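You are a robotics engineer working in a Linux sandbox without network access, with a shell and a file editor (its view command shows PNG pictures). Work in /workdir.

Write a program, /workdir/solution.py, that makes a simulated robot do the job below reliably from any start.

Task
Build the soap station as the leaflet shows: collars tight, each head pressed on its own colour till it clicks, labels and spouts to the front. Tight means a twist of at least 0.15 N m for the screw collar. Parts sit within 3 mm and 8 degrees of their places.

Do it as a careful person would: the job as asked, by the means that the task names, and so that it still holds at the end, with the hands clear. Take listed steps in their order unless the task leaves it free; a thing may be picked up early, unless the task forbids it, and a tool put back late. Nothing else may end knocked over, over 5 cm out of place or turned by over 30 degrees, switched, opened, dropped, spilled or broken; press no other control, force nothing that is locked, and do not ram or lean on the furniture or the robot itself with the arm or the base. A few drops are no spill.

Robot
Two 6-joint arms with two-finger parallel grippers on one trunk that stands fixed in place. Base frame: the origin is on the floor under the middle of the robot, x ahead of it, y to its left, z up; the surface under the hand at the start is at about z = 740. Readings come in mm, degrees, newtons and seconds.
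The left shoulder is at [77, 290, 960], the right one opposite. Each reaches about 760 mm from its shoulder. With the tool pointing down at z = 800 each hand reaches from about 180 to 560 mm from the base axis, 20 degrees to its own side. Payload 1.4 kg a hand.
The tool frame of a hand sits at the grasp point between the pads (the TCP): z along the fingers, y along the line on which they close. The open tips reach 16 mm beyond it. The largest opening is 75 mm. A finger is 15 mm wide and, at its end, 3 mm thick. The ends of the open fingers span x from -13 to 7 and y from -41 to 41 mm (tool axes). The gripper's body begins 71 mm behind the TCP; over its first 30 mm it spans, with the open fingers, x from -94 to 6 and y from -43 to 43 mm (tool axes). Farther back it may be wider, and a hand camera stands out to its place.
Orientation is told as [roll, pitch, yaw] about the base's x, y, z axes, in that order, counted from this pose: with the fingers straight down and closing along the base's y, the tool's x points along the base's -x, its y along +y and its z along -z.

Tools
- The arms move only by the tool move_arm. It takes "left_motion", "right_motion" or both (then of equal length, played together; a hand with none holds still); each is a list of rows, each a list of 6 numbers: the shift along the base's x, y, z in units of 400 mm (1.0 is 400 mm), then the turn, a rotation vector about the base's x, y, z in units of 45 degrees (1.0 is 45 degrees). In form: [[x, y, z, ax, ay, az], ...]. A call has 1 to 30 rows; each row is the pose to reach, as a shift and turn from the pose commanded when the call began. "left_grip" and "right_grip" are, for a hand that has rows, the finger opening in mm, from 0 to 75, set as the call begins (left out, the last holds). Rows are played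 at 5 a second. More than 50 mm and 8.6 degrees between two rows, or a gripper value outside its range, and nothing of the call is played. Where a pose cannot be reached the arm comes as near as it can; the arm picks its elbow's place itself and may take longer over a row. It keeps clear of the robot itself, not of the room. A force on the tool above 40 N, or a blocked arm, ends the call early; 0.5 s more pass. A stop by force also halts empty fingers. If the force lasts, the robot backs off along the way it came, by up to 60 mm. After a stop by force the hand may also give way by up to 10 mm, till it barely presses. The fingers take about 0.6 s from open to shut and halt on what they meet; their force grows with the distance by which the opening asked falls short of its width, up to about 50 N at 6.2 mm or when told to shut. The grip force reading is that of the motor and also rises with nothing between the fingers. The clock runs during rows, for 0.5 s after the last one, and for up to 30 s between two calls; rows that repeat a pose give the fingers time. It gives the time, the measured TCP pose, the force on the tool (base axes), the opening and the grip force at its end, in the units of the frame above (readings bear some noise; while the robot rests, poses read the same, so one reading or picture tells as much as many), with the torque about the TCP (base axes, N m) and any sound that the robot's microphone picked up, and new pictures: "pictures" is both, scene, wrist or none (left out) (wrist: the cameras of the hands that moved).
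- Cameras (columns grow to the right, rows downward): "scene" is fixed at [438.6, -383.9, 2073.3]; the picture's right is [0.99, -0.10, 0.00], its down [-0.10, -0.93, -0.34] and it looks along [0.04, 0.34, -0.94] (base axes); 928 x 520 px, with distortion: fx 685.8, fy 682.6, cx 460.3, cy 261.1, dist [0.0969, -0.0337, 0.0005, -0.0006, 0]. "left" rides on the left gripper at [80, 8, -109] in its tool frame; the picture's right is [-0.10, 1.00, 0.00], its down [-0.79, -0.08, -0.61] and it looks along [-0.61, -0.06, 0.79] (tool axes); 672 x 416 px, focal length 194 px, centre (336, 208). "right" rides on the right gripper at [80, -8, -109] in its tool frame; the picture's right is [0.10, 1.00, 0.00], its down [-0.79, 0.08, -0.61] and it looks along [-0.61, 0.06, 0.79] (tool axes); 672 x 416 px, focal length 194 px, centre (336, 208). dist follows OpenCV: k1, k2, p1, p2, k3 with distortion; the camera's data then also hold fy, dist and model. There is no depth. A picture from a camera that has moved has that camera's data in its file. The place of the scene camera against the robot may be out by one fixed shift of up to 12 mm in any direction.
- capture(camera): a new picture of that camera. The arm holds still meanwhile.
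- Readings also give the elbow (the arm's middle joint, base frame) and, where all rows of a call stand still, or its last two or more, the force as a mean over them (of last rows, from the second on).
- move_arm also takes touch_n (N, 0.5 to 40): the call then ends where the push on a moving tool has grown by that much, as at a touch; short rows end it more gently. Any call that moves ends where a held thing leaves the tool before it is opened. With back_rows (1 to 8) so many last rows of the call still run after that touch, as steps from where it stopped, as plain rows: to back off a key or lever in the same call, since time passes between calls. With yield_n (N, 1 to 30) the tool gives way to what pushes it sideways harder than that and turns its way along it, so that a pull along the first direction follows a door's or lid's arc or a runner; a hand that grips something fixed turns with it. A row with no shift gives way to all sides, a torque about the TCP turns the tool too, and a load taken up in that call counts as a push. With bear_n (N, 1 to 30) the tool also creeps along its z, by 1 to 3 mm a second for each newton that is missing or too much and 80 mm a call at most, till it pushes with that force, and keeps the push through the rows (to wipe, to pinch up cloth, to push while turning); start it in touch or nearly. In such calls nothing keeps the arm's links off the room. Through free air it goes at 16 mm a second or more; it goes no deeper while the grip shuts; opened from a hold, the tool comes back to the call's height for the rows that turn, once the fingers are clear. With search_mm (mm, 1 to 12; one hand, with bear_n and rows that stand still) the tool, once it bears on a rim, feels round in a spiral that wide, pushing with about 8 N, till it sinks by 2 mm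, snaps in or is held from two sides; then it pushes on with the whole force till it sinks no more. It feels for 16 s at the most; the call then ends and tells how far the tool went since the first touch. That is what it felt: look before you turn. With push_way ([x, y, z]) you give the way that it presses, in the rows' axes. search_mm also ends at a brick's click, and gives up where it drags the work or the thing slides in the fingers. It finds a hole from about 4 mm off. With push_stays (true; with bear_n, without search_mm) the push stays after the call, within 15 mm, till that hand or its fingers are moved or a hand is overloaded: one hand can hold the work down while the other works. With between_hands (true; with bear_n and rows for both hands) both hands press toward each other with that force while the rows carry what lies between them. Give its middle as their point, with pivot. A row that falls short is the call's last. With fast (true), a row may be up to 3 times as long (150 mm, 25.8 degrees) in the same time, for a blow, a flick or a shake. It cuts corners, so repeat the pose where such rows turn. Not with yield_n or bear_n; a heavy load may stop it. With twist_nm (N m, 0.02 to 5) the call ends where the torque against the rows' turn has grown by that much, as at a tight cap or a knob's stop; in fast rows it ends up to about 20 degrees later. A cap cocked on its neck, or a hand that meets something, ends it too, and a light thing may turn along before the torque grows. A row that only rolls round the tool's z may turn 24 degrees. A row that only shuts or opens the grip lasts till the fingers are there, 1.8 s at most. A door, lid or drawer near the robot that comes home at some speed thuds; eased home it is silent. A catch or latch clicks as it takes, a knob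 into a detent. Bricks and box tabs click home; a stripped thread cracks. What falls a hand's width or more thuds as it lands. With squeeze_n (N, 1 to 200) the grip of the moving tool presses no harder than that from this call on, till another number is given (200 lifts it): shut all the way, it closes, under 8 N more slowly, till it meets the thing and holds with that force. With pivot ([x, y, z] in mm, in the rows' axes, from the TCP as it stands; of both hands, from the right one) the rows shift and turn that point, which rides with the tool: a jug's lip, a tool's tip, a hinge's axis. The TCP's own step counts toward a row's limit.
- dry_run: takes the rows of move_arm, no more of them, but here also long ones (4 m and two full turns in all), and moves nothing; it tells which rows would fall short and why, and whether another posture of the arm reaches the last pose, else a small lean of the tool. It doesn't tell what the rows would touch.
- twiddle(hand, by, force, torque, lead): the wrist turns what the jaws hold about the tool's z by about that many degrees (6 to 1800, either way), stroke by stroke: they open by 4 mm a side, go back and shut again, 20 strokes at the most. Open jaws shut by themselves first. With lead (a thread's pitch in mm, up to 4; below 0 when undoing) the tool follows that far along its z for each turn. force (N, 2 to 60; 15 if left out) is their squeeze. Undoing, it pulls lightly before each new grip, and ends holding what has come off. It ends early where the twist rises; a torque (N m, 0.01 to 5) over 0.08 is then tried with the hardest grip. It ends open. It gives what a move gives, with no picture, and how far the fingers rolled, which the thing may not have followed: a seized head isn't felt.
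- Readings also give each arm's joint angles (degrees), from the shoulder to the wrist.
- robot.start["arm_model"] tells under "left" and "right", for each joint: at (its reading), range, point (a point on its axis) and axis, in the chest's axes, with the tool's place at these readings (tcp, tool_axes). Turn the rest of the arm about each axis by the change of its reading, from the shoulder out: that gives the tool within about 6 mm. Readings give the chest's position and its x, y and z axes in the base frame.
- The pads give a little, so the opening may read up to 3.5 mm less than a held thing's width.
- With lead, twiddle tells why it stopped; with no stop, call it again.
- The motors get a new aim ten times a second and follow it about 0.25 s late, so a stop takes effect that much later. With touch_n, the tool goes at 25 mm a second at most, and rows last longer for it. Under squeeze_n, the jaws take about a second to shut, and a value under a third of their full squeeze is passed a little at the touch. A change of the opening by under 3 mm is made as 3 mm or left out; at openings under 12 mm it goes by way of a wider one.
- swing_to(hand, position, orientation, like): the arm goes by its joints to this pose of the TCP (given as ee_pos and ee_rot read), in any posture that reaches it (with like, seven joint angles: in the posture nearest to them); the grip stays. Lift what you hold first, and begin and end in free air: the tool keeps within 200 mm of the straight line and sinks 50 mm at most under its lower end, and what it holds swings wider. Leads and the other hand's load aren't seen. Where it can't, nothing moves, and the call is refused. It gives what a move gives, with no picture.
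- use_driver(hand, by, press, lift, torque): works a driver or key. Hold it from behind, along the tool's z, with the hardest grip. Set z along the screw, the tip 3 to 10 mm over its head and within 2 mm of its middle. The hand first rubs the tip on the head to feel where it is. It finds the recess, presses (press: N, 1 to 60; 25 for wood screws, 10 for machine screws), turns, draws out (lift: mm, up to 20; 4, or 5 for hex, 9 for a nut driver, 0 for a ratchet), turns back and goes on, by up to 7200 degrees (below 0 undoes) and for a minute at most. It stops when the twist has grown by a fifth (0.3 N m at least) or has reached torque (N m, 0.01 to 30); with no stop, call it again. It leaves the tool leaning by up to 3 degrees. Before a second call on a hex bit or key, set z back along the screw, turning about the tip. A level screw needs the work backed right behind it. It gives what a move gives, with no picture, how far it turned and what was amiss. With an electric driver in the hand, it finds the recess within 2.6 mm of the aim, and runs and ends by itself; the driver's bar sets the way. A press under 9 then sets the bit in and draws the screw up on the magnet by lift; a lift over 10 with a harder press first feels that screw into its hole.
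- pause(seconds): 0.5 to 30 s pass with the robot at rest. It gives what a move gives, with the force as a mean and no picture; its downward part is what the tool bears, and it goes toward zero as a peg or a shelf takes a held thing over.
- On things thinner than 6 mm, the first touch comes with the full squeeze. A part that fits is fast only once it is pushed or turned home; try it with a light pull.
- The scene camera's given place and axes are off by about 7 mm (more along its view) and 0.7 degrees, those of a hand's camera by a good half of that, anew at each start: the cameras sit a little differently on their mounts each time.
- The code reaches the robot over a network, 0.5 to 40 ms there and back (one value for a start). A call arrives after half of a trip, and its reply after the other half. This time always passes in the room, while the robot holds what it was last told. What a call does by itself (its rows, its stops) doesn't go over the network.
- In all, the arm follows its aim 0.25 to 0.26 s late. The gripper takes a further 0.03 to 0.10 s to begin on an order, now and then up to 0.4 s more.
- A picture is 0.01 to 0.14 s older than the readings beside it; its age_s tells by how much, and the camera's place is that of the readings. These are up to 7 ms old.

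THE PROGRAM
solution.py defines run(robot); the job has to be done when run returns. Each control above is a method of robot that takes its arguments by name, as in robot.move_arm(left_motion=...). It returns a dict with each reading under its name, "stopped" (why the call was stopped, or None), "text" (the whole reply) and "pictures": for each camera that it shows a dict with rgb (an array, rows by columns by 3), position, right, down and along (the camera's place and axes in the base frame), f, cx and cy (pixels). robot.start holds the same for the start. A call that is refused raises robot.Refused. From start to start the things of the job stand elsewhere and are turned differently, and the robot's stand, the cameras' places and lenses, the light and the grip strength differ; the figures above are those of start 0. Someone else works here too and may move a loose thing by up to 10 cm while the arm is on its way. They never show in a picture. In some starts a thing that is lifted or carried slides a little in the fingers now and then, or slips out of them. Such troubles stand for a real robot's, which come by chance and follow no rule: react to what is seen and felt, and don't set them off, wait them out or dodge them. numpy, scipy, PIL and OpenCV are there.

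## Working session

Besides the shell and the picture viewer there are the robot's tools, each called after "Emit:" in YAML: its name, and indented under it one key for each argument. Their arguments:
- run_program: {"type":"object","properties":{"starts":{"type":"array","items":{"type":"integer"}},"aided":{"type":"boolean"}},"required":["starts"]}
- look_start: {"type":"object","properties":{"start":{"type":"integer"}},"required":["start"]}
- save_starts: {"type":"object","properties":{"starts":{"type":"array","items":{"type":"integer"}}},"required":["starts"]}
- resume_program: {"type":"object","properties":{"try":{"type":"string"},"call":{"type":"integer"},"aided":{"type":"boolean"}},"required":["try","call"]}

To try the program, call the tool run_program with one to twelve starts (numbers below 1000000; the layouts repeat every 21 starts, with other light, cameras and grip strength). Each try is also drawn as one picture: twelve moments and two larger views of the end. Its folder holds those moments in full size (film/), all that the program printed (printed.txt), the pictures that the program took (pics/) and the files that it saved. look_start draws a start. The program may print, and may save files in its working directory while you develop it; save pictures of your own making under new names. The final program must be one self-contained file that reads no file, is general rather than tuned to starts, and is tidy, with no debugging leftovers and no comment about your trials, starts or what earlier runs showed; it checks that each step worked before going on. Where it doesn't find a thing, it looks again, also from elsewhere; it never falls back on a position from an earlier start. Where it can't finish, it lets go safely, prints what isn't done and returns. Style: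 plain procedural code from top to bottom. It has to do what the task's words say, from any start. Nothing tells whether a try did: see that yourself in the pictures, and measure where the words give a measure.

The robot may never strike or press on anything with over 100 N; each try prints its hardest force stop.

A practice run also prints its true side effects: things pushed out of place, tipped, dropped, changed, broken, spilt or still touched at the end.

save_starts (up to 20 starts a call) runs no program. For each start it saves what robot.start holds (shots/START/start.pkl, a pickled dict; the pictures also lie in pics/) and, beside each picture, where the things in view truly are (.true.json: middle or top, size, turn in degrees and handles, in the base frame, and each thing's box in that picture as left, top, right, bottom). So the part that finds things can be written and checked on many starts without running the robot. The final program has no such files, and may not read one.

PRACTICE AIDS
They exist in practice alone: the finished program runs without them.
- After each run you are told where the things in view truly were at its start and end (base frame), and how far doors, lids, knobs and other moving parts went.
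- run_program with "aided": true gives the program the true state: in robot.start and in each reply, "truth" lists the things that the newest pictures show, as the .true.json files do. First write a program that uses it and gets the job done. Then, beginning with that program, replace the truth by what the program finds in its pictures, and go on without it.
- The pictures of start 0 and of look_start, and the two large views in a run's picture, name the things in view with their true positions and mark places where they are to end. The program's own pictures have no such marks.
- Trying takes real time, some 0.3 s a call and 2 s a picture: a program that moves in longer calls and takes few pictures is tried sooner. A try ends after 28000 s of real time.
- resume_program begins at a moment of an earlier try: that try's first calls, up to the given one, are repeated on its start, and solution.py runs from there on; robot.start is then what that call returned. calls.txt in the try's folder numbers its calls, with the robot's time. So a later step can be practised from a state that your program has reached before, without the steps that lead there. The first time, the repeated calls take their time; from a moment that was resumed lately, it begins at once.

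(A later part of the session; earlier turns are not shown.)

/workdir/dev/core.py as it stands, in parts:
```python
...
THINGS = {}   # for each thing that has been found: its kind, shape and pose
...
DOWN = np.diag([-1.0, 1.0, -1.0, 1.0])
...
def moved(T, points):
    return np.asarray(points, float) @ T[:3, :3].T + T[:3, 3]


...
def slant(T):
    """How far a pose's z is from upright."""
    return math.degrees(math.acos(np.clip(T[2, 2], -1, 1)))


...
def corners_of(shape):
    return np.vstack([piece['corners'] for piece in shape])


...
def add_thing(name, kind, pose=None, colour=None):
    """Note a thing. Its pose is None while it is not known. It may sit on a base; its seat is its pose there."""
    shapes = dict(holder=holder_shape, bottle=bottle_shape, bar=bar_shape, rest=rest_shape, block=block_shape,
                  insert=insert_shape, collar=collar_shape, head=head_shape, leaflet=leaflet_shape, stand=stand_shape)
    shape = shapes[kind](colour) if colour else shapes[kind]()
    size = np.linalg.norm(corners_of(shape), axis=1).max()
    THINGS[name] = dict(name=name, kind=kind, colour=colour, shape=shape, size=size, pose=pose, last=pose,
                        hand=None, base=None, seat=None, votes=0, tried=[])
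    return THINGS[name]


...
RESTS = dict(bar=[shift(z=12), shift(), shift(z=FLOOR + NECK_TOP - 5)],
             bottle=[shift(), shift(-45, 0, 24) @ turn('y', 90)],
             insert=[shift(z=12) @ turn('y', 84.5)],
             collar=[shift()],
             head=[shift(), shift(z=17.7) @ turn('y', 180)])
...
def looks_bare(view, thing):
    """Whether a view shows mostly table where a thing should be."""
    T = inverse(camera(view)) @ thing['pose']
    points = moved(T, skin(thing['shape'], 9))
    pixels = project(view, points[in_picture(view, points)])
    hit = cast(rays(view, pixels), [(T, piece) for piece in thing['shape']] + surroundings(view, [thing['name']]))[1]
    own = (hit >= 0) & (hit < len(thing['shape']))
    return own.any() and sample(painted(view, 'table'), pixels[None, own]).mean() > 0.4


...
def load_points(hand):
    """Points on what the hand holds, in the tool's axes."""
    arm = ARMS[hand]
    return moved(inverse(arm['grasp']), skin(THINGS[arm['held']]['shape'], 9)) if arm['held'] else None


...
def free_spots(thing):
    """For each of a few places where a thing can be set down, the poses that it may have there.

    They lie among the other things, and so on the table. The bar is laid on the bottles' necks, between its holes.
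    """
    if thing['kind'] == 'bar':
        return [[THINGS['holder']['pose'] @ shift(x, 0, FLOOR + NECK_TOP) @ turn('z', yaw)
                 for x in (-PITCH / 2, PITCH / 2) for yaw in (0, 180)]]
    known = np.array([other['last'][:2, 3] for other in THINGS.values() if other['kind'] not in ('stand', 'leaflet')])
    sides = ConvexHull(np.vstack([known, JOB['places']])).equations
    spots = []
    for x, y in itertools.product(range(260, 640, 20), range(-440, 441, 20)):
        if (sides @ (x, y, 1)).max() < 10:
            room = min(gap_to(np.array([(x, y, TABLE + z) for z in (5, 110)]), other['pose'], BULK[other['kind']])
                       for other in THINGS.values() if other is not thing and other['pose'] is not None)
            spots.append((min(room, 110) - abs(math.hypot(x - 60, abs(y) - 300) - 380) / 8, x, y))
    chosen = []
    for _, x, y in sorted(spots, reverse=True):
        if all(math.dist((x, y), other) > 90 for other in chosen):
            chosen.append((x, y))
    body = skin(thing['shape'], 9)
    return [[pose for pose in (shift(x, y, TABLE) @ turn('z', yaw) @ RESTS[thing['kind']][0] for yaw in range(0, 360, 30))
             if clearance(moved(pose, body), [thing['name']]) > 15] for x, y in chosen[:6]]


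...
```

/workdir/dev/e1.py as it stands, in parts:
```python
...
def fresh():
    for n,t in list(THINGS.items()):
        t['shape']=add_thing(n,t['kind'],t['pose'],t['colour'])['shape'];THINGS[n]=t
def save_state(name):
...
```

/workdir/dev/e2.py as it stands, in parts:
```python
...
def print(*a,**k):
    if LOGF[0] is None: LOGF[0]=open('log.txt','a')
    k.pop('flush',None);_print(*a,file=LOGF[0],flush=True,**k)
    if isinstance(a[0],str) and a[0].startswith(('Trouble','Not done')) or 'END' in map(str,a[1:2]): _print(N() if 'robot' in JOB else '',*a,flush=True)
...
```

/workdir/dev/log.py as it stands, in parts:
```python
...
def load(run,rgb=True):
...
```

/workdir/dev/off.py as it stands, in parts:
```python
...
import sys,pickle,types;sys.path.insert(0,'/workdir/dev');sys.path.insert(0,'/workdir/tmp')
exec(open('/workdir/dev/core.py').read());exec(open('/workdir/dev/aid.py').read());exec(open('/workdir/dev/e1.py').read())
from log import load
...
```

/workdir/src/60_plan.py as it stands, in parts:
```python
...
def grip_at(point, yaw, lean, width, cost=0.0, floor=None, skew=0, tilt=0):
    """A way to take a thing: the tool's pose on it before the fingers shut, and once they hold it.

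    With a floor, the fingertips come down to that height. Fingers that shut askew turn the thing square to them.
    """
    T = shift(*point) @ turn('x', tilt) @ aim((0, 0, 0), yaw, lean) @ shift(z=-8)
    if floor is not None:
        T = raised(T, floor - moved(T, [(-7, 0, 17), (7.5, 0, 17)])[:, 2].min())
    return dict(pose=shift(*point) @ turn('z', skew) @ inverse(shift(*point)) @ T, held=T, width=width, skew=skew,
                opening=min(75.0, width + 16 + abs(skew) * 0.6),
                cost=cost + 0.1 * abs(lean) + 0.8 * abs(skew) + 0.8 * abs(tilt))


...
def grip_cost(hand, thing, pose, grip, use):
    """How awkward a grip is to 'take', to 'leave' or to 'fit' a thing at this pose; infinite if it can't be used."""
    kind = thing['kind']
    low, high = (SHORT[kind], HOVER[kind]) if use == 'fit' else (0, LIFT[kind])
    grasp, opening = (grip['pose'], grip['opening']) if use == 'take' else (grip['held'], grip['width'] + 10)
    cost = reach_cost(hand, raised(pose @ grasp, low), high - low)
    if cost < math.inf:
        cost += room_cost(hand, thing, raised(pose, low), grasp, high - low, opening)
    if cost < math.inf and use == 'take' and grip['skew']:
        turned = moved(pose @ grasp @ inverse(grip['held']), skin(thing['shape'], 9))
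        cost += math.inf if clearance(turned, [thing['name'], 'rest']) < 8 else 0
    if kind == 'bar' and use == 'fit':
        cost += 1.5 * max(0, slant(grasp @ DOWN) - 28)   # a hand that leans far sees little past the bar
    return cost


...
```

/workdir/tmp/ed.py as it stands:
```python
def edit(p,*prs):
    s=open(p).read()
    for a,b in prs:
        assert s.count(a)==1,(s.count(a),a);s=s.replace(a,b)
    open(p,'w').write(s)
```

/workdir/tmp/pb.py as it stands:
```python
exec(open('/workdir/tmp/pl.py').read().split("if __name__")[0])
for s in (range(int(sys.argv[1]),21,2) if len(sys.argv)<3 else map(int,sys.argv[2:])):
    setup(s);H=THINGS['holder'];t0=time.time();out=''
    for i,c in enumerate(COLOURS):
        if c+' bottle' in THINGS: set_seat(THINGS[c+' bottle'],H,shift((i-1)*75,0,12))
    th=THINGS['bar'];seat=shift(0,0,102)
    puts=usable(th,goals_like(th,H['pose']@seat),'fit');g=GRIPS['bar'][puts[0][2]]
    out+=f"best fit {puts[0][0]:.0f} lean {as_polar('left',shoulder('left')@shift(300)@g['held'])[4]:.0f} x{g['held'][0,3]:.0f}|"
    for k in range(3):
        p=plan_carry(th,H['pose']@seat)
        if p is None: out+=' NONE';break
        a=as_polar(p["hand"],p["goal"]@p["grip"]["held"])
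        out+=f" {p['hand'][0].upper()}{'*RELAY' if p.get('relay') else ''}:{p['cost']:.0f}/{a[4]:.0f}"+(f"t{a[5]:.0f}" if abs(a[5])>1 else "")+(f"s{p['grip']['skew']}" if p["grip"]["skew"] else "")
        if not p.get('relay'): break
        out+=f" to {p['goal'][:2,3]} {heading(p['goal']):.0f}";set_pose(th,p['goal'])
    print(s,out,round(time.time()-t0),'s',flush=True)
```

```bash
cd /workdir; export OMP_NUM_THREADS=1; grep -n "skin(" src/*.py | cut -c1-170; sed -i "s/skin(thing\['shape'\], 9)/thing['skin']/; s/skin(THINGS\[arm\['held'\]\]\['shape'\], 9)/THINGS[arm['held']]['skin']/" src/[4-7]*.py; python - <<'E'
exec(open('tmp/ed.py').read())
edit('src/20_shapes.py',("""    size = np.linalg.norm(corners_of(shape), axis=1).max()
    THINGS[name] = dict(name=name, kind=kind, colour=colour, shape=shape, size=size, pose=pose, last=pose,
                        hand=None, base=None, seat=None, votes=0, tried=[])""","""    size = np.linalg.norm(corners_of(shape), axis=1).max()
    THINGS[name] = dict(name=name, kind=kind, colour=colour, shape=shape, size=size, pose=pose, last=pose,
                        skin=skin(shape, 9) if kind in RESTS or kind == 'block' else None,
                        hand=None, base=None, seat=None, votes=0, tried=[])"""),
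("skin=skin(shape, 9) if kind in RESTS or kind == 'block' else None,\n                        hand","skin=skin(shape, 9), hand"))
edit('src/60_plan.py',("    body = thing['skin']\n",""),("moved(pose, body)","moved(pose, thing['skin'])"))
edit('dev/e1.py',("t['shape']=add_thing(n,t['kind'],t['pose'],t['colour'])['shape'];THINGS[n]=t","u=add_thing(n,t['kind'],t['pose'],t['colour']);t.update(shape=u['shape'],skin=u['skin']);THINGS[n]=t"))
E
python build.py dev/aid.py dev/e1.py dev/e2.py; python - <<'E'
exec(open('/workdir/dev/core.py').read());import time
for k in ('stand','leaflet','holder','block','bar'):
    t=time.time();a=add_thing(k,k);print(k,len(a['skin']),round(time.time()-t,2))
E
(timeout 560 python tmp/pl.py 0 > tmp/pl0.txt 2>&1 &) ; timeout 560 python tmp/pl.py 1 > tmp/pl1.txt 2>&1; sleep 15; sort -n tmp/pl0.txt tmp/pl1.txt | cut -c1-230
```

```text
src/20_shapes.py:154:def skin(shape, step):
src/20_shapes.py:167:FINGER_SKINS = {side: np.vstack([skin(finger_shape(side)[:1], 4), skin(finger_shape(side)[1:], 9)]) for side in (-1, 1)}
src/20_shapes.py:168:PALM_SKINS = {hand: skin(PALM + [box((-15, 75), (3 * s, 13 * s), (-131, -117), 'hand'),
src/40_find.py:154:    points = moved(T, skin(thing['shape'], 9))
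src/50_motion.py:248:    return moved(inverse(arm['grasp']), skin(THINGS[arm['held']]['shape'], 9)) if arm['held'] else None
src/60_plan.py:70:        turned = moved(pose @ grasp @ inverse(grip['held']), skin(thing['shape'], 9))
src/60_plan.py:129:                grip['width'], moved(inverse(grip['held']), skin(thing['shape'], 9)), kind in ('bottle', 'bar'))
src/60_plan.py:166:    body = skin(thing['shape'], 9)
stand 6496 0.83
leaflet 4265 0.39
holder 757 0.33
block 814 0.05
bar 310 0.09
0  boL:4/40 boL:2/20 boR:0/0 baL:9/30 inL:23/70 inR:23/78 inR:24/85 coR:10/40 coR:3/20 coR:5/40 heL*RELAY:15/-20 heR:7/40 heL:11/-20 heR:2/20 20 s
1  boL:0/0 boL:5/40 boLn:16/50 baL:6/0 inR:21/50 inR:20/40 inR:20/40 coL:5/40 coL:2/-10 coR:3/20 heL:16/50 heL:13/-10 heL:2/20 18 s
2  boLn:9/30 boL:1/10 boLn:10/50 baR*RELAY:18/50 baL:6/15 inR:20/40 inR:20/40 inR:19/30 coR:4/-20 coR:4/30 coR:3/20 heL*RELAY:5/30 heR:2/20 heL:8/0 heL:8/-20 25 s
3  boL:2/10 boL:5/50 boL*RELAY:3/30 boR:0/0 baR:20/30s-10 inR:20/40 inR:20/40 inR:20/40 coR:4/30 coR:3/20 coR:2/10 heL:2/20 heL*RELAY:5/10 heL:3/30 heL*RELAY:7/0 heL:4/30 27 s
4  boL:3/-10 boL:1/10 boL:1/0 baL:6/15 inR:20/40 inR:19/30 inR:19/30 coL:1/0 coR:4/30 coR:3/20 heL:1/10 heL:1/10 heL:2/20 19 s
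5  boL:5/50 boL:6/60 boL:6/10 baL*RELAY:27/45s18 baL:6/15 inR:20/40 inR:21/50 inR:20/40 coL:4/30 coL:5/40 coR:5/40 heL:4/40 heL:14/0 heL:3/20 20 s
6  boL:3/10 boL:0/0 boLn:9/40 baL*RELAY:17/45s10 baL:4/15 inR:19/30 inR:20/40 inR:20/40 coL:3/20 coL:5/40 coR:4/30 heL:3/30 heL:5/40 heL:2/20 19 s
7  boLn:7/20 boLn:15/78 boL*RELAY:5/40 boL:1/10 baL*RELAY:41/47t24s10 baL:4/15 inR:21/50 inR:21/50 inR:21/50 coR:3/20 coR:5/40 coR:4/30 heL:3/30 heL:2/10 heL:2/20 22 s
8  boL:6/60 boL:3/30 boLn:9/40 baL*RELAY:14/50 baR:6/15 inR:20/40 inR:20/40 inR:21/50 coR:4/30 coR:3/20 coR:3/-10 heL:4/30 heL:3/30 heL:4/40 18 s
9  boL:4/40 boL:3/20 boL:3/30 baR:4/15 inR:20/40 inR:20/40 inR:19/30 coR:1/0 coR:1/0 coR:1/0 heL*RELAY:5/0 heR:4/40 heR:4/40 heR:3/30 26 s
10  boL:1/0 boL:2/20 boLn:11/50 baL*RELAY:27/50s18 baL:5/15 inR:21/50 inR:20/40 inR:20/40 coL:3/20 coR:4/30 coR:3/20 heL:3/10 heL:2/20 heL*RELAY:4/0 heL:4/30 20 s
11  boL:7/20 boL:4/30 boLn:7/20 baL:10/-30 inR:20/40 inR:19/30 inR:18/20 coL:3/20 coR:10/-10 coR:3/20 heL:6/20 heL:2/20 heL:3/30 17 s
12  boL:14/-10 boRn:8/-20 boL:5/10 baR*RELAY:21/45s-10 baL:8/15 inR:21/40 inR:19/30 inR:20/40 coR:5/40 coR:3/20 coR:4/30 heL:2/20 heL*RELAY:5/0 heL:4/40 heL:13/50 21 s
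13  boL*RELAY:7/60 boL:0/0 boL:4/30 boL:6/0 baL:13/30 inR:21/50 inR:21/50 inR:22/50 coL:5/40 coR:4/30 coR:3/20 heL:2/20 heL:2/20 heL:3/20 17 s
14  boLn:7/20 boL:4/40 boL:1/0 baL:32/14t17 inR:22/60 inR:21/50 inR:20/40 coL:4/-20 coL:2/10 coL:3/20 heL:7/-20 heL:6/0 heL:6/-10 22 s
15  boR:1/10 boL*RELAY:6/40 boL:1/10 boL:3/30 baR*RELAY:21/45s-10 baR:8/15 inR:18/20 inR:20/40 inR:19/30 coR:3/20 coR:4/30 coR:3/20 heR:4/30 heL:4/20 heL:3/30 24 s
16  boL:6/60 boR:0/0 boLn:10/50 baR:3/0 inR:19/30 inR:20/40 inR:20/40 coR:1/0 coR:1/0 coR:2/10 heR:3/30 heR:2/20 heR:4/10 23 s
17  boL:0/0 boL*RELAY:7/50 boL:2/20 boLn:8/30 baL*RELAY:17/45s10 baL:5/15 inR:21/50 inR:20/40 inR:19/30 coL:2/10 coL:4/30 coR:4/30 heL*RELAY:2/0 heL:2/10 heL:2/20 heL:3/30 30 s
18  boL:4/20 boL:1/10 boL:0/0 baL:9/30 inR:23/78 inR:23/78 inR:23/78 coR:5/40 coR:5/40 coR:5/40 heL:10/-20 heL:6/-20 heL:14/50 17 s
19  boLn:7/10 boL:0/0 boL:0/0 baL:6/15 inL:23/78 inR:27/85 inR:24/85 coR:4/30 coR:3/20 coR:3/20 heL:4/-30 heL:3/0 heL:0/0 21 s
20  boL*RELAY:5/0 boL:5/40 boL:5/-20 boL:3/30 baR*RELAY:19/45s-10 baR:4/15 inR:20/40 inR:20/40 inR:20/40 coR:2/10 coR:4/30 coR:3/20 heL:6/40 heL:3/30 heL:4/30 21 s
```

```bash
cd /workdir; export OMP_NUM_THREADS=1; python - <<'E'
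exec(open('tmp/ed.py').read())
edit('src/60_plan.py',("""    if kind == 'bar' and use == 'fit':
        cost += 1.5 * max(0, slant(grasp @ DOWN) - 28)   # a hand that leans far sees little past the bar
""","""    if kind == 'bar' and use == 'fit':   # it lies askew in a tilted hand, and hides the holder from one that leans far
        cost += 3 * abs(grip['tilt']) + 1.5 * max(0, slant(grasp @ DOWN) - 28)
"""),("held=T, width=width, skew=skew,\n","held=T, width=width, skew=skew, tilt=tilt,\n"))
E
python build.py dev/aid.py dev/e1.py dev/e2.py; python tmp/pb.py 0 14 7 3
```

```text
14 best fit 3 lean 0 x0| L*RELAY:30/14t17 to [434.  152.5] -90 L:4/15 8 s
7 best fit 3 lean 15 x-2| L*RELAY:41/47t24s10 to [452.1  96. ] -81 L:4/15 6 s
3 best fit 3 lean 15 x-2| R:20/30s-10 3 s
```

Emit:
run_program:
  starts: [112,107,119,108]
  aided: true

```text
start 112: the program ran to its end; ended at 1123 s after 727 calls; force stops 0; side effects: none; picture: runs/031_start112/film.png
truly, at the start (base frame, mm): soap station holder middle [458.0, 59.0, 799.0], turned -81.0 degrees; locking bar middle [675.0, 44.0, 757.0], turned -83.0 degrees; soap bottle middle [759.0, 354.0, 799.0], turned -152.0 degrees; pump insert middle [664.0, -204.0, 808.0], turned -76.0 degrees; lotion bottle middle [664.0, 246.0, 799.0], turned 89.0 degrees; pump insert middle [678.0, -262.0, 808.0], turned -76.0 degrees; gel bottle middle [464.0, 462.0, 799.0], turned -90.0 degrees; pump insert middle [693.0, -320.0, 808.0], turned -76.0 degrees; screw collar middle [571.0, -134.0, 749.0], turned 141.0 degrees; pump head middle [526.0, 243.0, 749.0], turned -120.0 degrees; screw collar middle [549.0, -193.0, 749.0], turned -88.0 degrees; pump head middle [406.0, 356.0, 749.0], turned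 -133.0 degrees; screw collar middle [434.0, -307.0, 749.0], turned -143.0 degrees; pump head middle [537.0, 348.0, 749.0], turned -110.0 degrees
truly, at the end (base frame, mm): soap station holder middle [458.0, 59.0, 799.0], turned -81.0 degrees; locking bar middle [458.0, 60.0, 848.0], turned -81.0 degrees; soap bottle middle [447.0, 133.0, 811.0], turned -81.0 degrees; lotion bottle middle [457.0, 59.0, 811.0], turned -81.0 degrees; pump insert middle [446.0, 133.0, 838.0], turned -67.0 degrees; gel bottle middle [469.0, -15.0, 811.0], turned -81.0 degrees; pump insert middle [469.0, -15.0, 838.0], turned -67.0 degrees; screw collar middle [447.0, 133.0, 867.0], turned 131.0 degrees; pump head middle [434.0, 131.0, 901.0], turned -81.0 degrees; screw collar middle [469.0, -15.0, 867.0], turned -106.0 degrees; pump head middle [444.0, 57.0, 901.0], turned -81.0 degrees; screw collar middle [457.0, 59.0, 867.0], turned -146.0 degrees; pump head middle [456.0, -17.0, 901.0], turned -81.0 degrees
727 727 END 1123 s; fitted 13

start 107: the program ran to its end; ended at 1210 s after 770 calls; force stops 0; side effects: none; picture: runs/031_start107/film.png
truly, at the start (base frame, mm): soap station holder middle [461.0, 8.0, 799.0], turned 93.0 degrees; locking bar middle [596.0, 44.0, 757.0], turned -101.0 degrees; soap bottle middle [611.0, 235.0, 799.0], turned 56.0 degrees; pump insert middle [625.0, -264.0, 808.0], turned -116.0 degrees; lotion bottle middle [693.0, 243.0, 799.0], turned 170.0 degrees; pump insert middle [599.0, -318.0, 808.0], turned -116.0 degrees; gel bottle middle [453.0, 460.0, 799.0], turned 162.0 degrees; pump insert middle [573.0, -372.0, 808.0], turned -116.0 degrees; screw collar middle [486.0, -169.0, 749.0], turned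 -99.0 degrees; pump head middle [385.0, 201.0, 749.0], turned -134.0 degrees; screw collar middle [385.0, -306.0, 749.0], turned -86.0 degrees; pump head middle [378.0, 276.0, 749.0], turned -93.0 degrees; screw collar middle [414.0, -370.0, 749.0], turned -118.0 degrees; pump head middle [481.0, 273.0, 749.0], turned -100.0 degrees; pump holder middle [599.0, -318.0, 790.0], turned -116.0 degrees
truly, at the end (base frame, mm): soap station holder middle [462.0, 8.0, 799.0], turned 93.0 degrees; locking bar middle [461.0, 8.0, 848.0], turned -87.0 degrees; soap bottle middle [466.0, -67.0, 811.0], turned 93.0 degrees; pump insert middle [461.0, 8.0, 838.0], turned -113.0 degrees; lotion bottle middle [461.0, 8.0, 811.0], turned 94.0 degrees; pump insert middle [459.0, 82.0, 838.0], turned -112.0 degrees; gel bottle middle [458.0, 82.0, 811.0], turned 93.0 degrees; pump insert middle [466.0, -67.0, 838.0], turned -116.0 degrees; screw collar middle [461.0, 8.0, 867.0], turned -116.0 degrees; pump head middle [479.0, -67.0, 901.0], turned 93.0 degrees; screw collar middle [466.0, -67.0, 867.0], turned -94.0 degrees; pump head middle [475.0, 8.0, 901.0], turned 93.0 degrees; screw collar middle [458.0, 82.0, 867.0], turned -126.0 degrees; pump head middle [471.0, 83.0, 901.0], turned 93.0 degrees; pump holder middle [599.0, -318.0, 790.0], turned -116.0 degrees
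770 770 END 1210 s; fitted 13

start 119: the program ran to its end; ended at 1112 s after 697 calls; force stops 0; side effects: none; picture: runs/031_start119/film.png
truly, at the start (base frame, mm): soap station holder middle [434.0, 115.0, 799.0], turned 90.0 degrees; locking bar middle [627.0, 158.0, 757.0], turned -100.0 degrees; soap bottle middle [365.0, 313.0, 799.0], turned 132.0 degrees; pump insert middle [682.0, -120.0, 808.0], turned -114.0 degrees; lotion bottle middle [621.0, 523.0, 799.0], turned 134.0 degrees; pump insert middle [658.0, -175.0, 808.0], turned -114.0 degrees; gel bottle middle [565.0, 375.0, 799.0], turned 99.0 degrees; pump insert middle [633.0, -229.0, 808.0], turned -114.0 degrees; screw collar middle [462.0, -71.0, 749.0], turned -125.0 degrees; pump head middle [451.0, 310.0, 749.0], turned -106.0 degrees; screw collar middle [359.0, -60.0, 749.0], turned -88.0 degrees; pump head middle [479.0, 390.0, 749.0], turned -84.0 degrees; screw collar middle [345.0, -148.0, 749.0], turned -73.0 degrees; pump head middle [447.0, 497.0, 749.0], turned -26.0 degrees
truly, at the end (base frame, mm): soap station holder middle [434.0, 115.0, 799.0], turned 90.0 degrees; locking bar middle [434.0, 115.0, 848.0], turned -90.0 degrees; soap bottle middle [434.0, 40.0, 811.0], turned 90.0 degrees; pump insert middle [434.0, 40.0, 838.0], turned -116.0 degrees; lotion bottle middle [434.0, 114.0, 811.0], turned 91.0 degrees; pump insert middle [434.0, 114.0, 838.0], turned -110.0 degrees; gel bottle middle [434.0, 190.0, 811.0], turned 89.0 degrees; pump insert middle [435.0, 190.0, 838.0], turned -111.0 degrees; screw collar middle [434.0, 40.0, 867.0], turned -154.0 degrees; pump head middle [447.0, 40.0, 901.0], turned 89.0 degrees; screw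 collar middle [434.0, 190.0, 867.0], turned -118.0 degrees; pump head middle [447.0, 114.0, 901.0], turned 89.0 degrees; screw collar middle [434.0, 114.0, 867.0], turned -55.0 degrees; pump head middle [448.0, 190.0, 901.0], turned 90.0 degrees
697 697 END 1112 s; fitted 13

start 108: the program ran to its end; ended at 1258 s after 810 calls; force stops 0; side effects: none; picture: runs/031_start108/film.png
truly, at the start (base frame, mm): soap station holder middle [439.0, -32.0, 799.0], turned 72.0 degrees; locking bar middle [570.0, -50.0, 757.0], turned -90.0 degrees; soap bottle middle [595.0, 186.0, 799.0], turned -100.0 degrees; pump insert middle [640.0, -260.0, 808.0], turned -102.0 degrees; lotion bottle middle [651.0, 54.0, 799.0], turned 68.0 degrees; pump insert middle [628.0, -319.0, 808.0], turned -102.0 degrees; gel bottle middle [239.0, 215.0, 799.0], turned -109.0 degrees; pump insert middle [616.0, -377.0, 808.0], turned -102.0 degrees; screw collar middle [372.0, -231.0, 749.0], turned 165.0 degrees; pump head middle [467.0, 152.0, 749.0], turned -103.0 degrees; screw collar middle [467.0, -300.0, 749.0], turned -83.0 degrees; pump head middle [512.0, 222.0, 749.0], turned -105.0 degrees; screw collar middle [361.0, -325.0, 749.0], turned -77.0 degrees; pump head middle [382.0, 312.0, 749.0], turned 141.0 degrees
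truly, at the end (base frame, mm): soap station holder middle [439.0, -32.0, 799.0], turned 72.0 degrees; locking bar middle [439.0, -32.0, 848.0], turned -108.0 degrees; soap bottle middle [417.0, -104.0, 811.0], turned 72.0 degrees; pump insert middle [416.0, -104.0, 838.0], turned -87.0 degrees; lotion bottle middle [438.0, -31.0, 811.0], turned 72.0 degrees; pump insert middle [439.0, -31.0, 838.0], turned 153.0 degrees; gel bottle middle [462.0, 41.0, 811.0], turned 72.0 degrees; pump insert middle [462.0, 40.0, 838.0], turned -102.0 degrees; screw collar middle [438.0, -31.0, 867.0], turned 7.0 degrees; pump head middle [429.0, -108.0, 901.0], turned 72.0 degrees; screw collar middle [462.0, 41.0, 867.0], turned -99.0 degrees; pump head middle [451.0, -35.0, 901.0], turned 72.0 degrees; screw collar middle [417.0, -104.0, 867.0], turned -88.0 degrees; pump head middle [474.0, 37.0, 901.0], turned 72.0 degrees; pump holder middle [628.0, -319.0, 790.0], turned -102.0 degrees
810 810 END 1258 s; fitted 13
```

```bash
cd /workdir; for r in runs/031_*; do echo $r; grep -E "ERR bar|take .* bar|TRUE locking" $r/log.txt | cut -c1-130 | head -14; grep -E "snap" $r/log.txt | cut -c1-120; done
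```

```text
runs/031_start107
135 take right bar w42 [ 32.7 627.3 763.7  46.3  50.    0. ] in thing [ 0. 50.  0.]
    138 TRUE locking bar on holder [  28.9 -136.7] foot 12.0 yaw 166 tilt 0
    144 TRUE locking bar on holder [  28.9 -136.7] foot 12.0 yaw 166 tilt 0
    147 TRUE locking bar on holder [  28.1 -132.7] foot 48.0 yaw 166 tilt 1
    149 TRUE locking bar on holder [36.1  0.1] foot 169.0 yaw -180 tilt 1
161 take left bar w42 [-32.5 464.4 883.4 -54.   15.    0. ] in thing [-180.   15.    0.]
    164 TRUE locking bar on holder [41.  -1.1] foot 130.0 yaw 179 tilt 0
    170 TRUE locking bar on holder [41.  -1.1] foot 130.0 yaw 179 tilt 0
    173 TRUE locking bar on holder [40.9 -2.1] foot 175.0 yaw 179 tilt 0
    175 TRUE locking bar on holder [ 0.2 42. ] foot 140.0 yaw -180 tilt 1
    EST bar [ -0.9  41.5 141.5] 0.5 ERR bar [ 1.2  0.5 -0.1] lean 15
    178 TRUE locking bar on holder [3.1 1.8] foot 136.0 yaw -180 tilt 0
    EST bar [  2.    2.7 137.4] 0.1 ERR bar [ 1.2 -0.8 -0.2] lean 15
    192 TRUE locking bar on holder [ 0.9 -1.1] foot 109.0 yaw -180 tilt 1
      642 z 167.5 lag [10.9  4.3 18.3] yaw -27 F [-3.1, -1.6, 24.7] Mz -0.04 op 26.0  snap 
      693 z 168.2 lag [14.6 -5.1 16.5] yaw 32 F [-2.6, 1.1, 24.1] Mz 0.04 op 26.0  snap 
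      765 z 154.9 lag [ 30.2 -12.3  27.9] yaw 39 F [-6.0, 2.9, 31.7] Mz 0.02 op 26.0  snap 
runs/031_start108
198 take right bar w42 [ 25.6 571.4 764.3  64.7  45.    0. ] in thing [ 0. 45.  0.]
    200 TRUE locking bar on holder [  23.4 -130.2] foot 12.0 yaw -162 tilt 0
    206 TRUE locking bar on holder [  23.4 -130.2] foot 12.0 yaw -162 tilt 0
    209 TRUE locking bar on holder [  21.2 -126.7] foot 50.0 yaw -162 tilt 0
    211 TRUE locking bar on holder [-39.2   0.9] foot 168.0 yaw -180 tilt 2
223 take right bar w42 [ 32.  438.5 883.4  40.4  15.    0. ] in thing [ 0. 15.  0.]
    225 TRUE locking bar on holder [-33.2  -1.3] foot 130.0 yaw 179 tilt 0
    231 TRUE locking bar on holder [-33.2  -1.3] foot 130.0 yaw 179 tilt 0
    234 TRUE locking bar on holder [-32.  -2.] foot 170.0 yaw 179 tilt 0
    236 TRUE locking bar on holder [ -1.2 -38.3] foot 144.0 yaw -180 tilt 0
    EST bar [ -0.7 -38.1 144.5] -0.0 ERR bar [ 0.6  0.2 -0.1] lean 15
    239 TRUE locking bar on holder [-1.  38.6] foot 141.0 yaw -180 tilt 0
    EST bar [ -0.8  37.9 142.2] 0.0 ERR bar [ 0.2 -0.8  0.6] lean 15
    242 TRUE locking bar on holder [1.  0.3] foot 137.0 yaw -180 tilt 1
      651 z 163.2 lag [ 9.5 -5.6 20.1] yaw 15 F [-3.1, 2.8, 26.1] Mz 0.04 op 26.0  snap 
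      729 z 163.4 lag [ 22.4 -12.9  25.1] yaw 23 F [-2.7, 2.6, 24.6] Mz 0.07 op 26.0  snap 
      805 z 165.6 lag [ 8.3 -1.1 13.9] yaw -46 F [-3.2, -1.7, 25.8] Mz -0.05 op 26.0  snap 
runs/031_start112
155 take left bar w42 [-23.  652.3 768.5 -68.5  47.4  24. ] in thing [171.4  47.4  24. ]
    157 TRUE locking bar on holder [ 48.8 212. ] foot 12.0 yaw -2 tilt 0
    163 TRUE locking bar on holder [ 48.8 212. ] foot 12.0 yaw -2 tilt 0
    166 TRUE locking bar on holder [ 46.6 211.3] foot 46.0 yaw 1 tilt 3
    168 TRUE locking bar on holder [-38.3   1. ] foot 170.0 yaw -7 tilt 3
181 take left bar w42 [-28.  432.7 883.4 -53.5  15.    0. ] in thing [-180.   15.    0.]
    183 TRUE locking bar on holder [-34.6   5.5] foot 130.0 yaw -2 tilt 0
    189 TRUE locking bar on holder [-34.6   5.5] foot 130.0 yaw -2 tilt 0
    192 TRUE locking bar on holder [-34.6   5.5] foot 172.0 yaw -2 tilt 0
    194 TRUE locking bar on holder [ 1.6 42.3] foot 144.0 yaw -1 tilt 0
    EST bar [  2.   42.1 145.8] 179.4 ERR bar [ 0.4 -0.2  1.2] lean 15
    197 TRUE locking bar on holder [ -1.5 -41.3] foot 141.0 yaw 0 tilt 1
    EST bar [ -0.9 -41.3 143.3] 179.8 ERR bar [0.6 0.  1.7] lean 15
    200 TRUE locking bar on holder [ 0.8 -1.1] foot 137.0 yaw 0 tilt 0
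      617 z 160.7 lag [14.1  6.3 23.6] yaw -27 F [-0.8, -0.7, 29.5] Mz -0.02 op 26.0  snap 
      669 z 162.7 lag [-1.9 -0.7 15.3] yaw 33 F [-3.9, 2.2, 28.9] Mz -0.01 op 26.0  snap 
      722 z 162.3 lag [12.3 -3.5 21.6] yaw 41 F [-1.0, 0.6, 32.6] Mz 0.04 op 26.0  snap 
runs/031_start119
134 take left bar w42 [-14.4 577.4 768.8 -86.   -0.   16. ] in thing [179.6  -0.   16. ]
    136 TRUE locking bar on holder [  43. -193.] foot 12.0 yaw 170 tilt 0
    142 TRUE locking bar on holder [  43. -193.] foot 12.0 yaw 170 tilt 0
    145 TRUE locking bar on holder [  44. -191.] foot 54.0 yaw 170 tilt 0
    147 TRUE locking bar on holder [39. -1.] foot 169.0 yaw -180 tilt 1
160 take left bar w42 [-21.5 395.8 883.5 -68.3  30.    0. ] in thing [-180.   30.    0.]
    162 TRUE locking bar on holder [37. -2.] foot 130.0 yaw -180 tilt 0
    168 TRUE locking bar on holder [37. -2.] foot 130.0 yaw -180 tilt 0
    171 TRUE locking bar on holder [36. -3.] foot 170.0 yaw -180 tilt 0
    173 TRUE locking bar on holder [ -1. -40.] foot 141.0 yaw -180 tilt 0
    EST bar [ -1.8 -39.  142.9] -0.7 ERR bar [ 0.8 -1.   1.4] lean 30
    176 TRUE locking bar on holder [ 0. 40.] foot 141.0 yaw -180 tilt 1
    EST bar [ -0.2  38.6 142.4] 0.2 ERR bar [ 0.2  1.5 -0.2] lean 30
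    179 TRUE locking bar on holder [-1.  2.] foot 137.0 yaw -180 tilt 0
      587 z 166.9 lag [ 1.6  0.6 12.4] yaw 17 F [-2.9, 0.9, 26.2] Mz 0.05 op 26.0  snap 
      638 z 167.0 lag [ 1.3 -2.  14.8] yaw 27 F [-1.4, -0.1, 27.1] Mz 0.02 op 26.0  snap 
      692 z 161.4 lag [ 21.6 -10.6  24.4] yaw 36 F [-5.5, 4.8, 34.9] Mz 0.04 op 26.0  snap 
```

View /workdir/runs/031_start112/film.png

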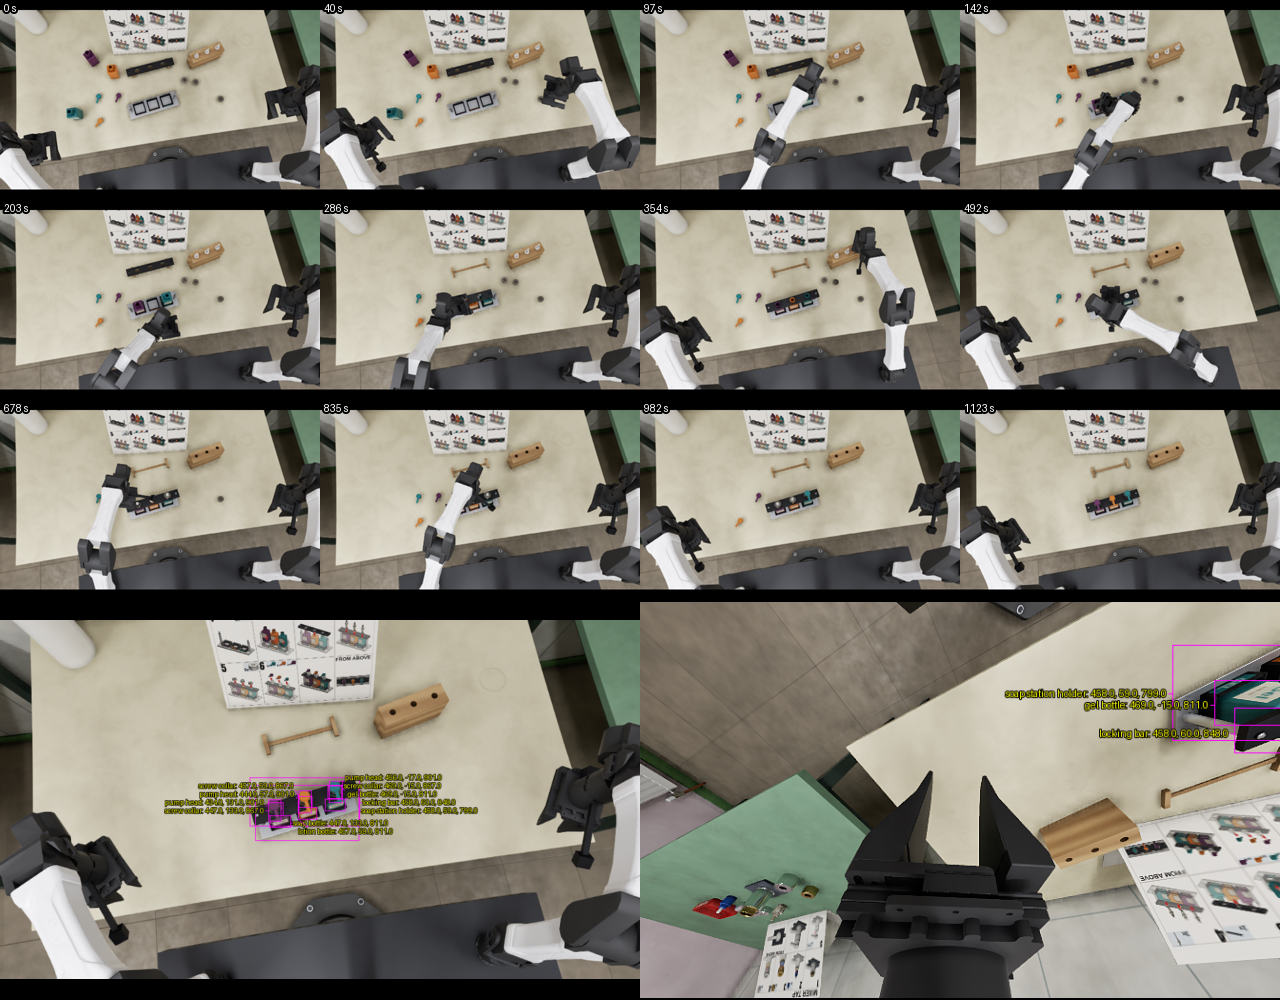

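```bash
cd /workdir; python - <<'E'
import pickle
for s in range(0,21):
    st=pickle.load(open(f'shots/{s}/start.pkl','rb'));print(s,[round(x) for x in st['left_ee_pos']],[round(x) for x in st['right_ee_pos']],end=' | ' if s%2==0 else '\n')
E
echo; grep -h "set_down" -A3 runs/031_*/log.txt runs/030_*/log.txt | grep TRUE | cut -c1-110 | head -20
```

```text
0 [304, 137, 968] [318, -103, 969] | 1 [238, 490, 969] [281, -432, 967]
2 [258, 464, 966] [262, -458, 998] | 3 [277, 440, 967] [243, -485, 968]
4 [317, 235, 967] [286, -420, 964] | 5 [241, 484, 966] [278, -436, 968]
6 [289, 167, 990] [281, -430, 965] | 7 [243, 482, 1018] [274, -439, 966]
8 [317, 105, 968] [259, -466, 967] | 9 [299, 399, 966] [308, -248, 1011]
10 [344, 196, 967] [273, -441, 995] | 11 [242, 483, 1022] [275, -438, 1000]
12 [282, 427, 966] [287, -171, 1003] | 13 [253, 476, 967] [270, -451, 967]
14 [222, 504, 967] [270, -50, 968] | 15 [271, 43, 968] [350, -187, 967]
16 [313, 355, 966] [324, -361, 1009] | 17 [326, 227, 1006] [278, -437, 1003]
18 [303, 138, 968] [314, -116, 968] | 19 [350, 186, 968] [267, -62, 968]
20 [323, 90, 968] [328, -220, 968] | 
    149 TRUE locking bar on holder [36.1  0.1] foot 169.0 yaw -180 tilt 1
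    553 TRUE pump head on holder [425.7  20.8] foot 41.0 yaw 117 tilt 1
    152 TRUE soap bottle on holder [-20.6 166.8] foot 72.0 yaw 78 tilt 2
    211 TRUE locking bar on holder [-39.2   0.9] foot 168.0 yaw -180 tilt 2
    668 TRUE pump head on holder [325.  109.8] foot 36.0 yaw 108 tilt 1
    746 TRUE pump head on holder [326.8 104.1] foot 38.0 yaw 78 tilt 1
    111 TRUE lotion bottle on holder [  34.  -156.2] foot 70.0 yaw 82 tilt 1
    168 TRUE locking bar on holder [-38.3   1. ] foot 170.0 yaw -7 tilt 3
    147 TRUE locking bar on holder [39. -1.] foot 169.0 yaw -180 tilt 1
    651 TRUE pump head on holder [ -72.8 -166.2] foot 39.0 yaw -14 tilt 1
    588 TRUE pump head on holder [-285.6  270.2] foot 34.0 yaw 10 tilt 1
    119 TRUE lotion bottle on holder [227.4 -66.4] foot 65.0 yaw 111 tilt 2
    114 TRUE gel bottle on holder [  38.9 -145.4] foot 64.0 yaw 118 tilt 1
    153 TRUE gel bottle on holder [ 56.6 -99. ] foot 0.0 yaw 83 tilt 0
    388 TRUE locking bar on holder [ 29.9 140. ] foot 20.0 yaw 8 tilt 7
```

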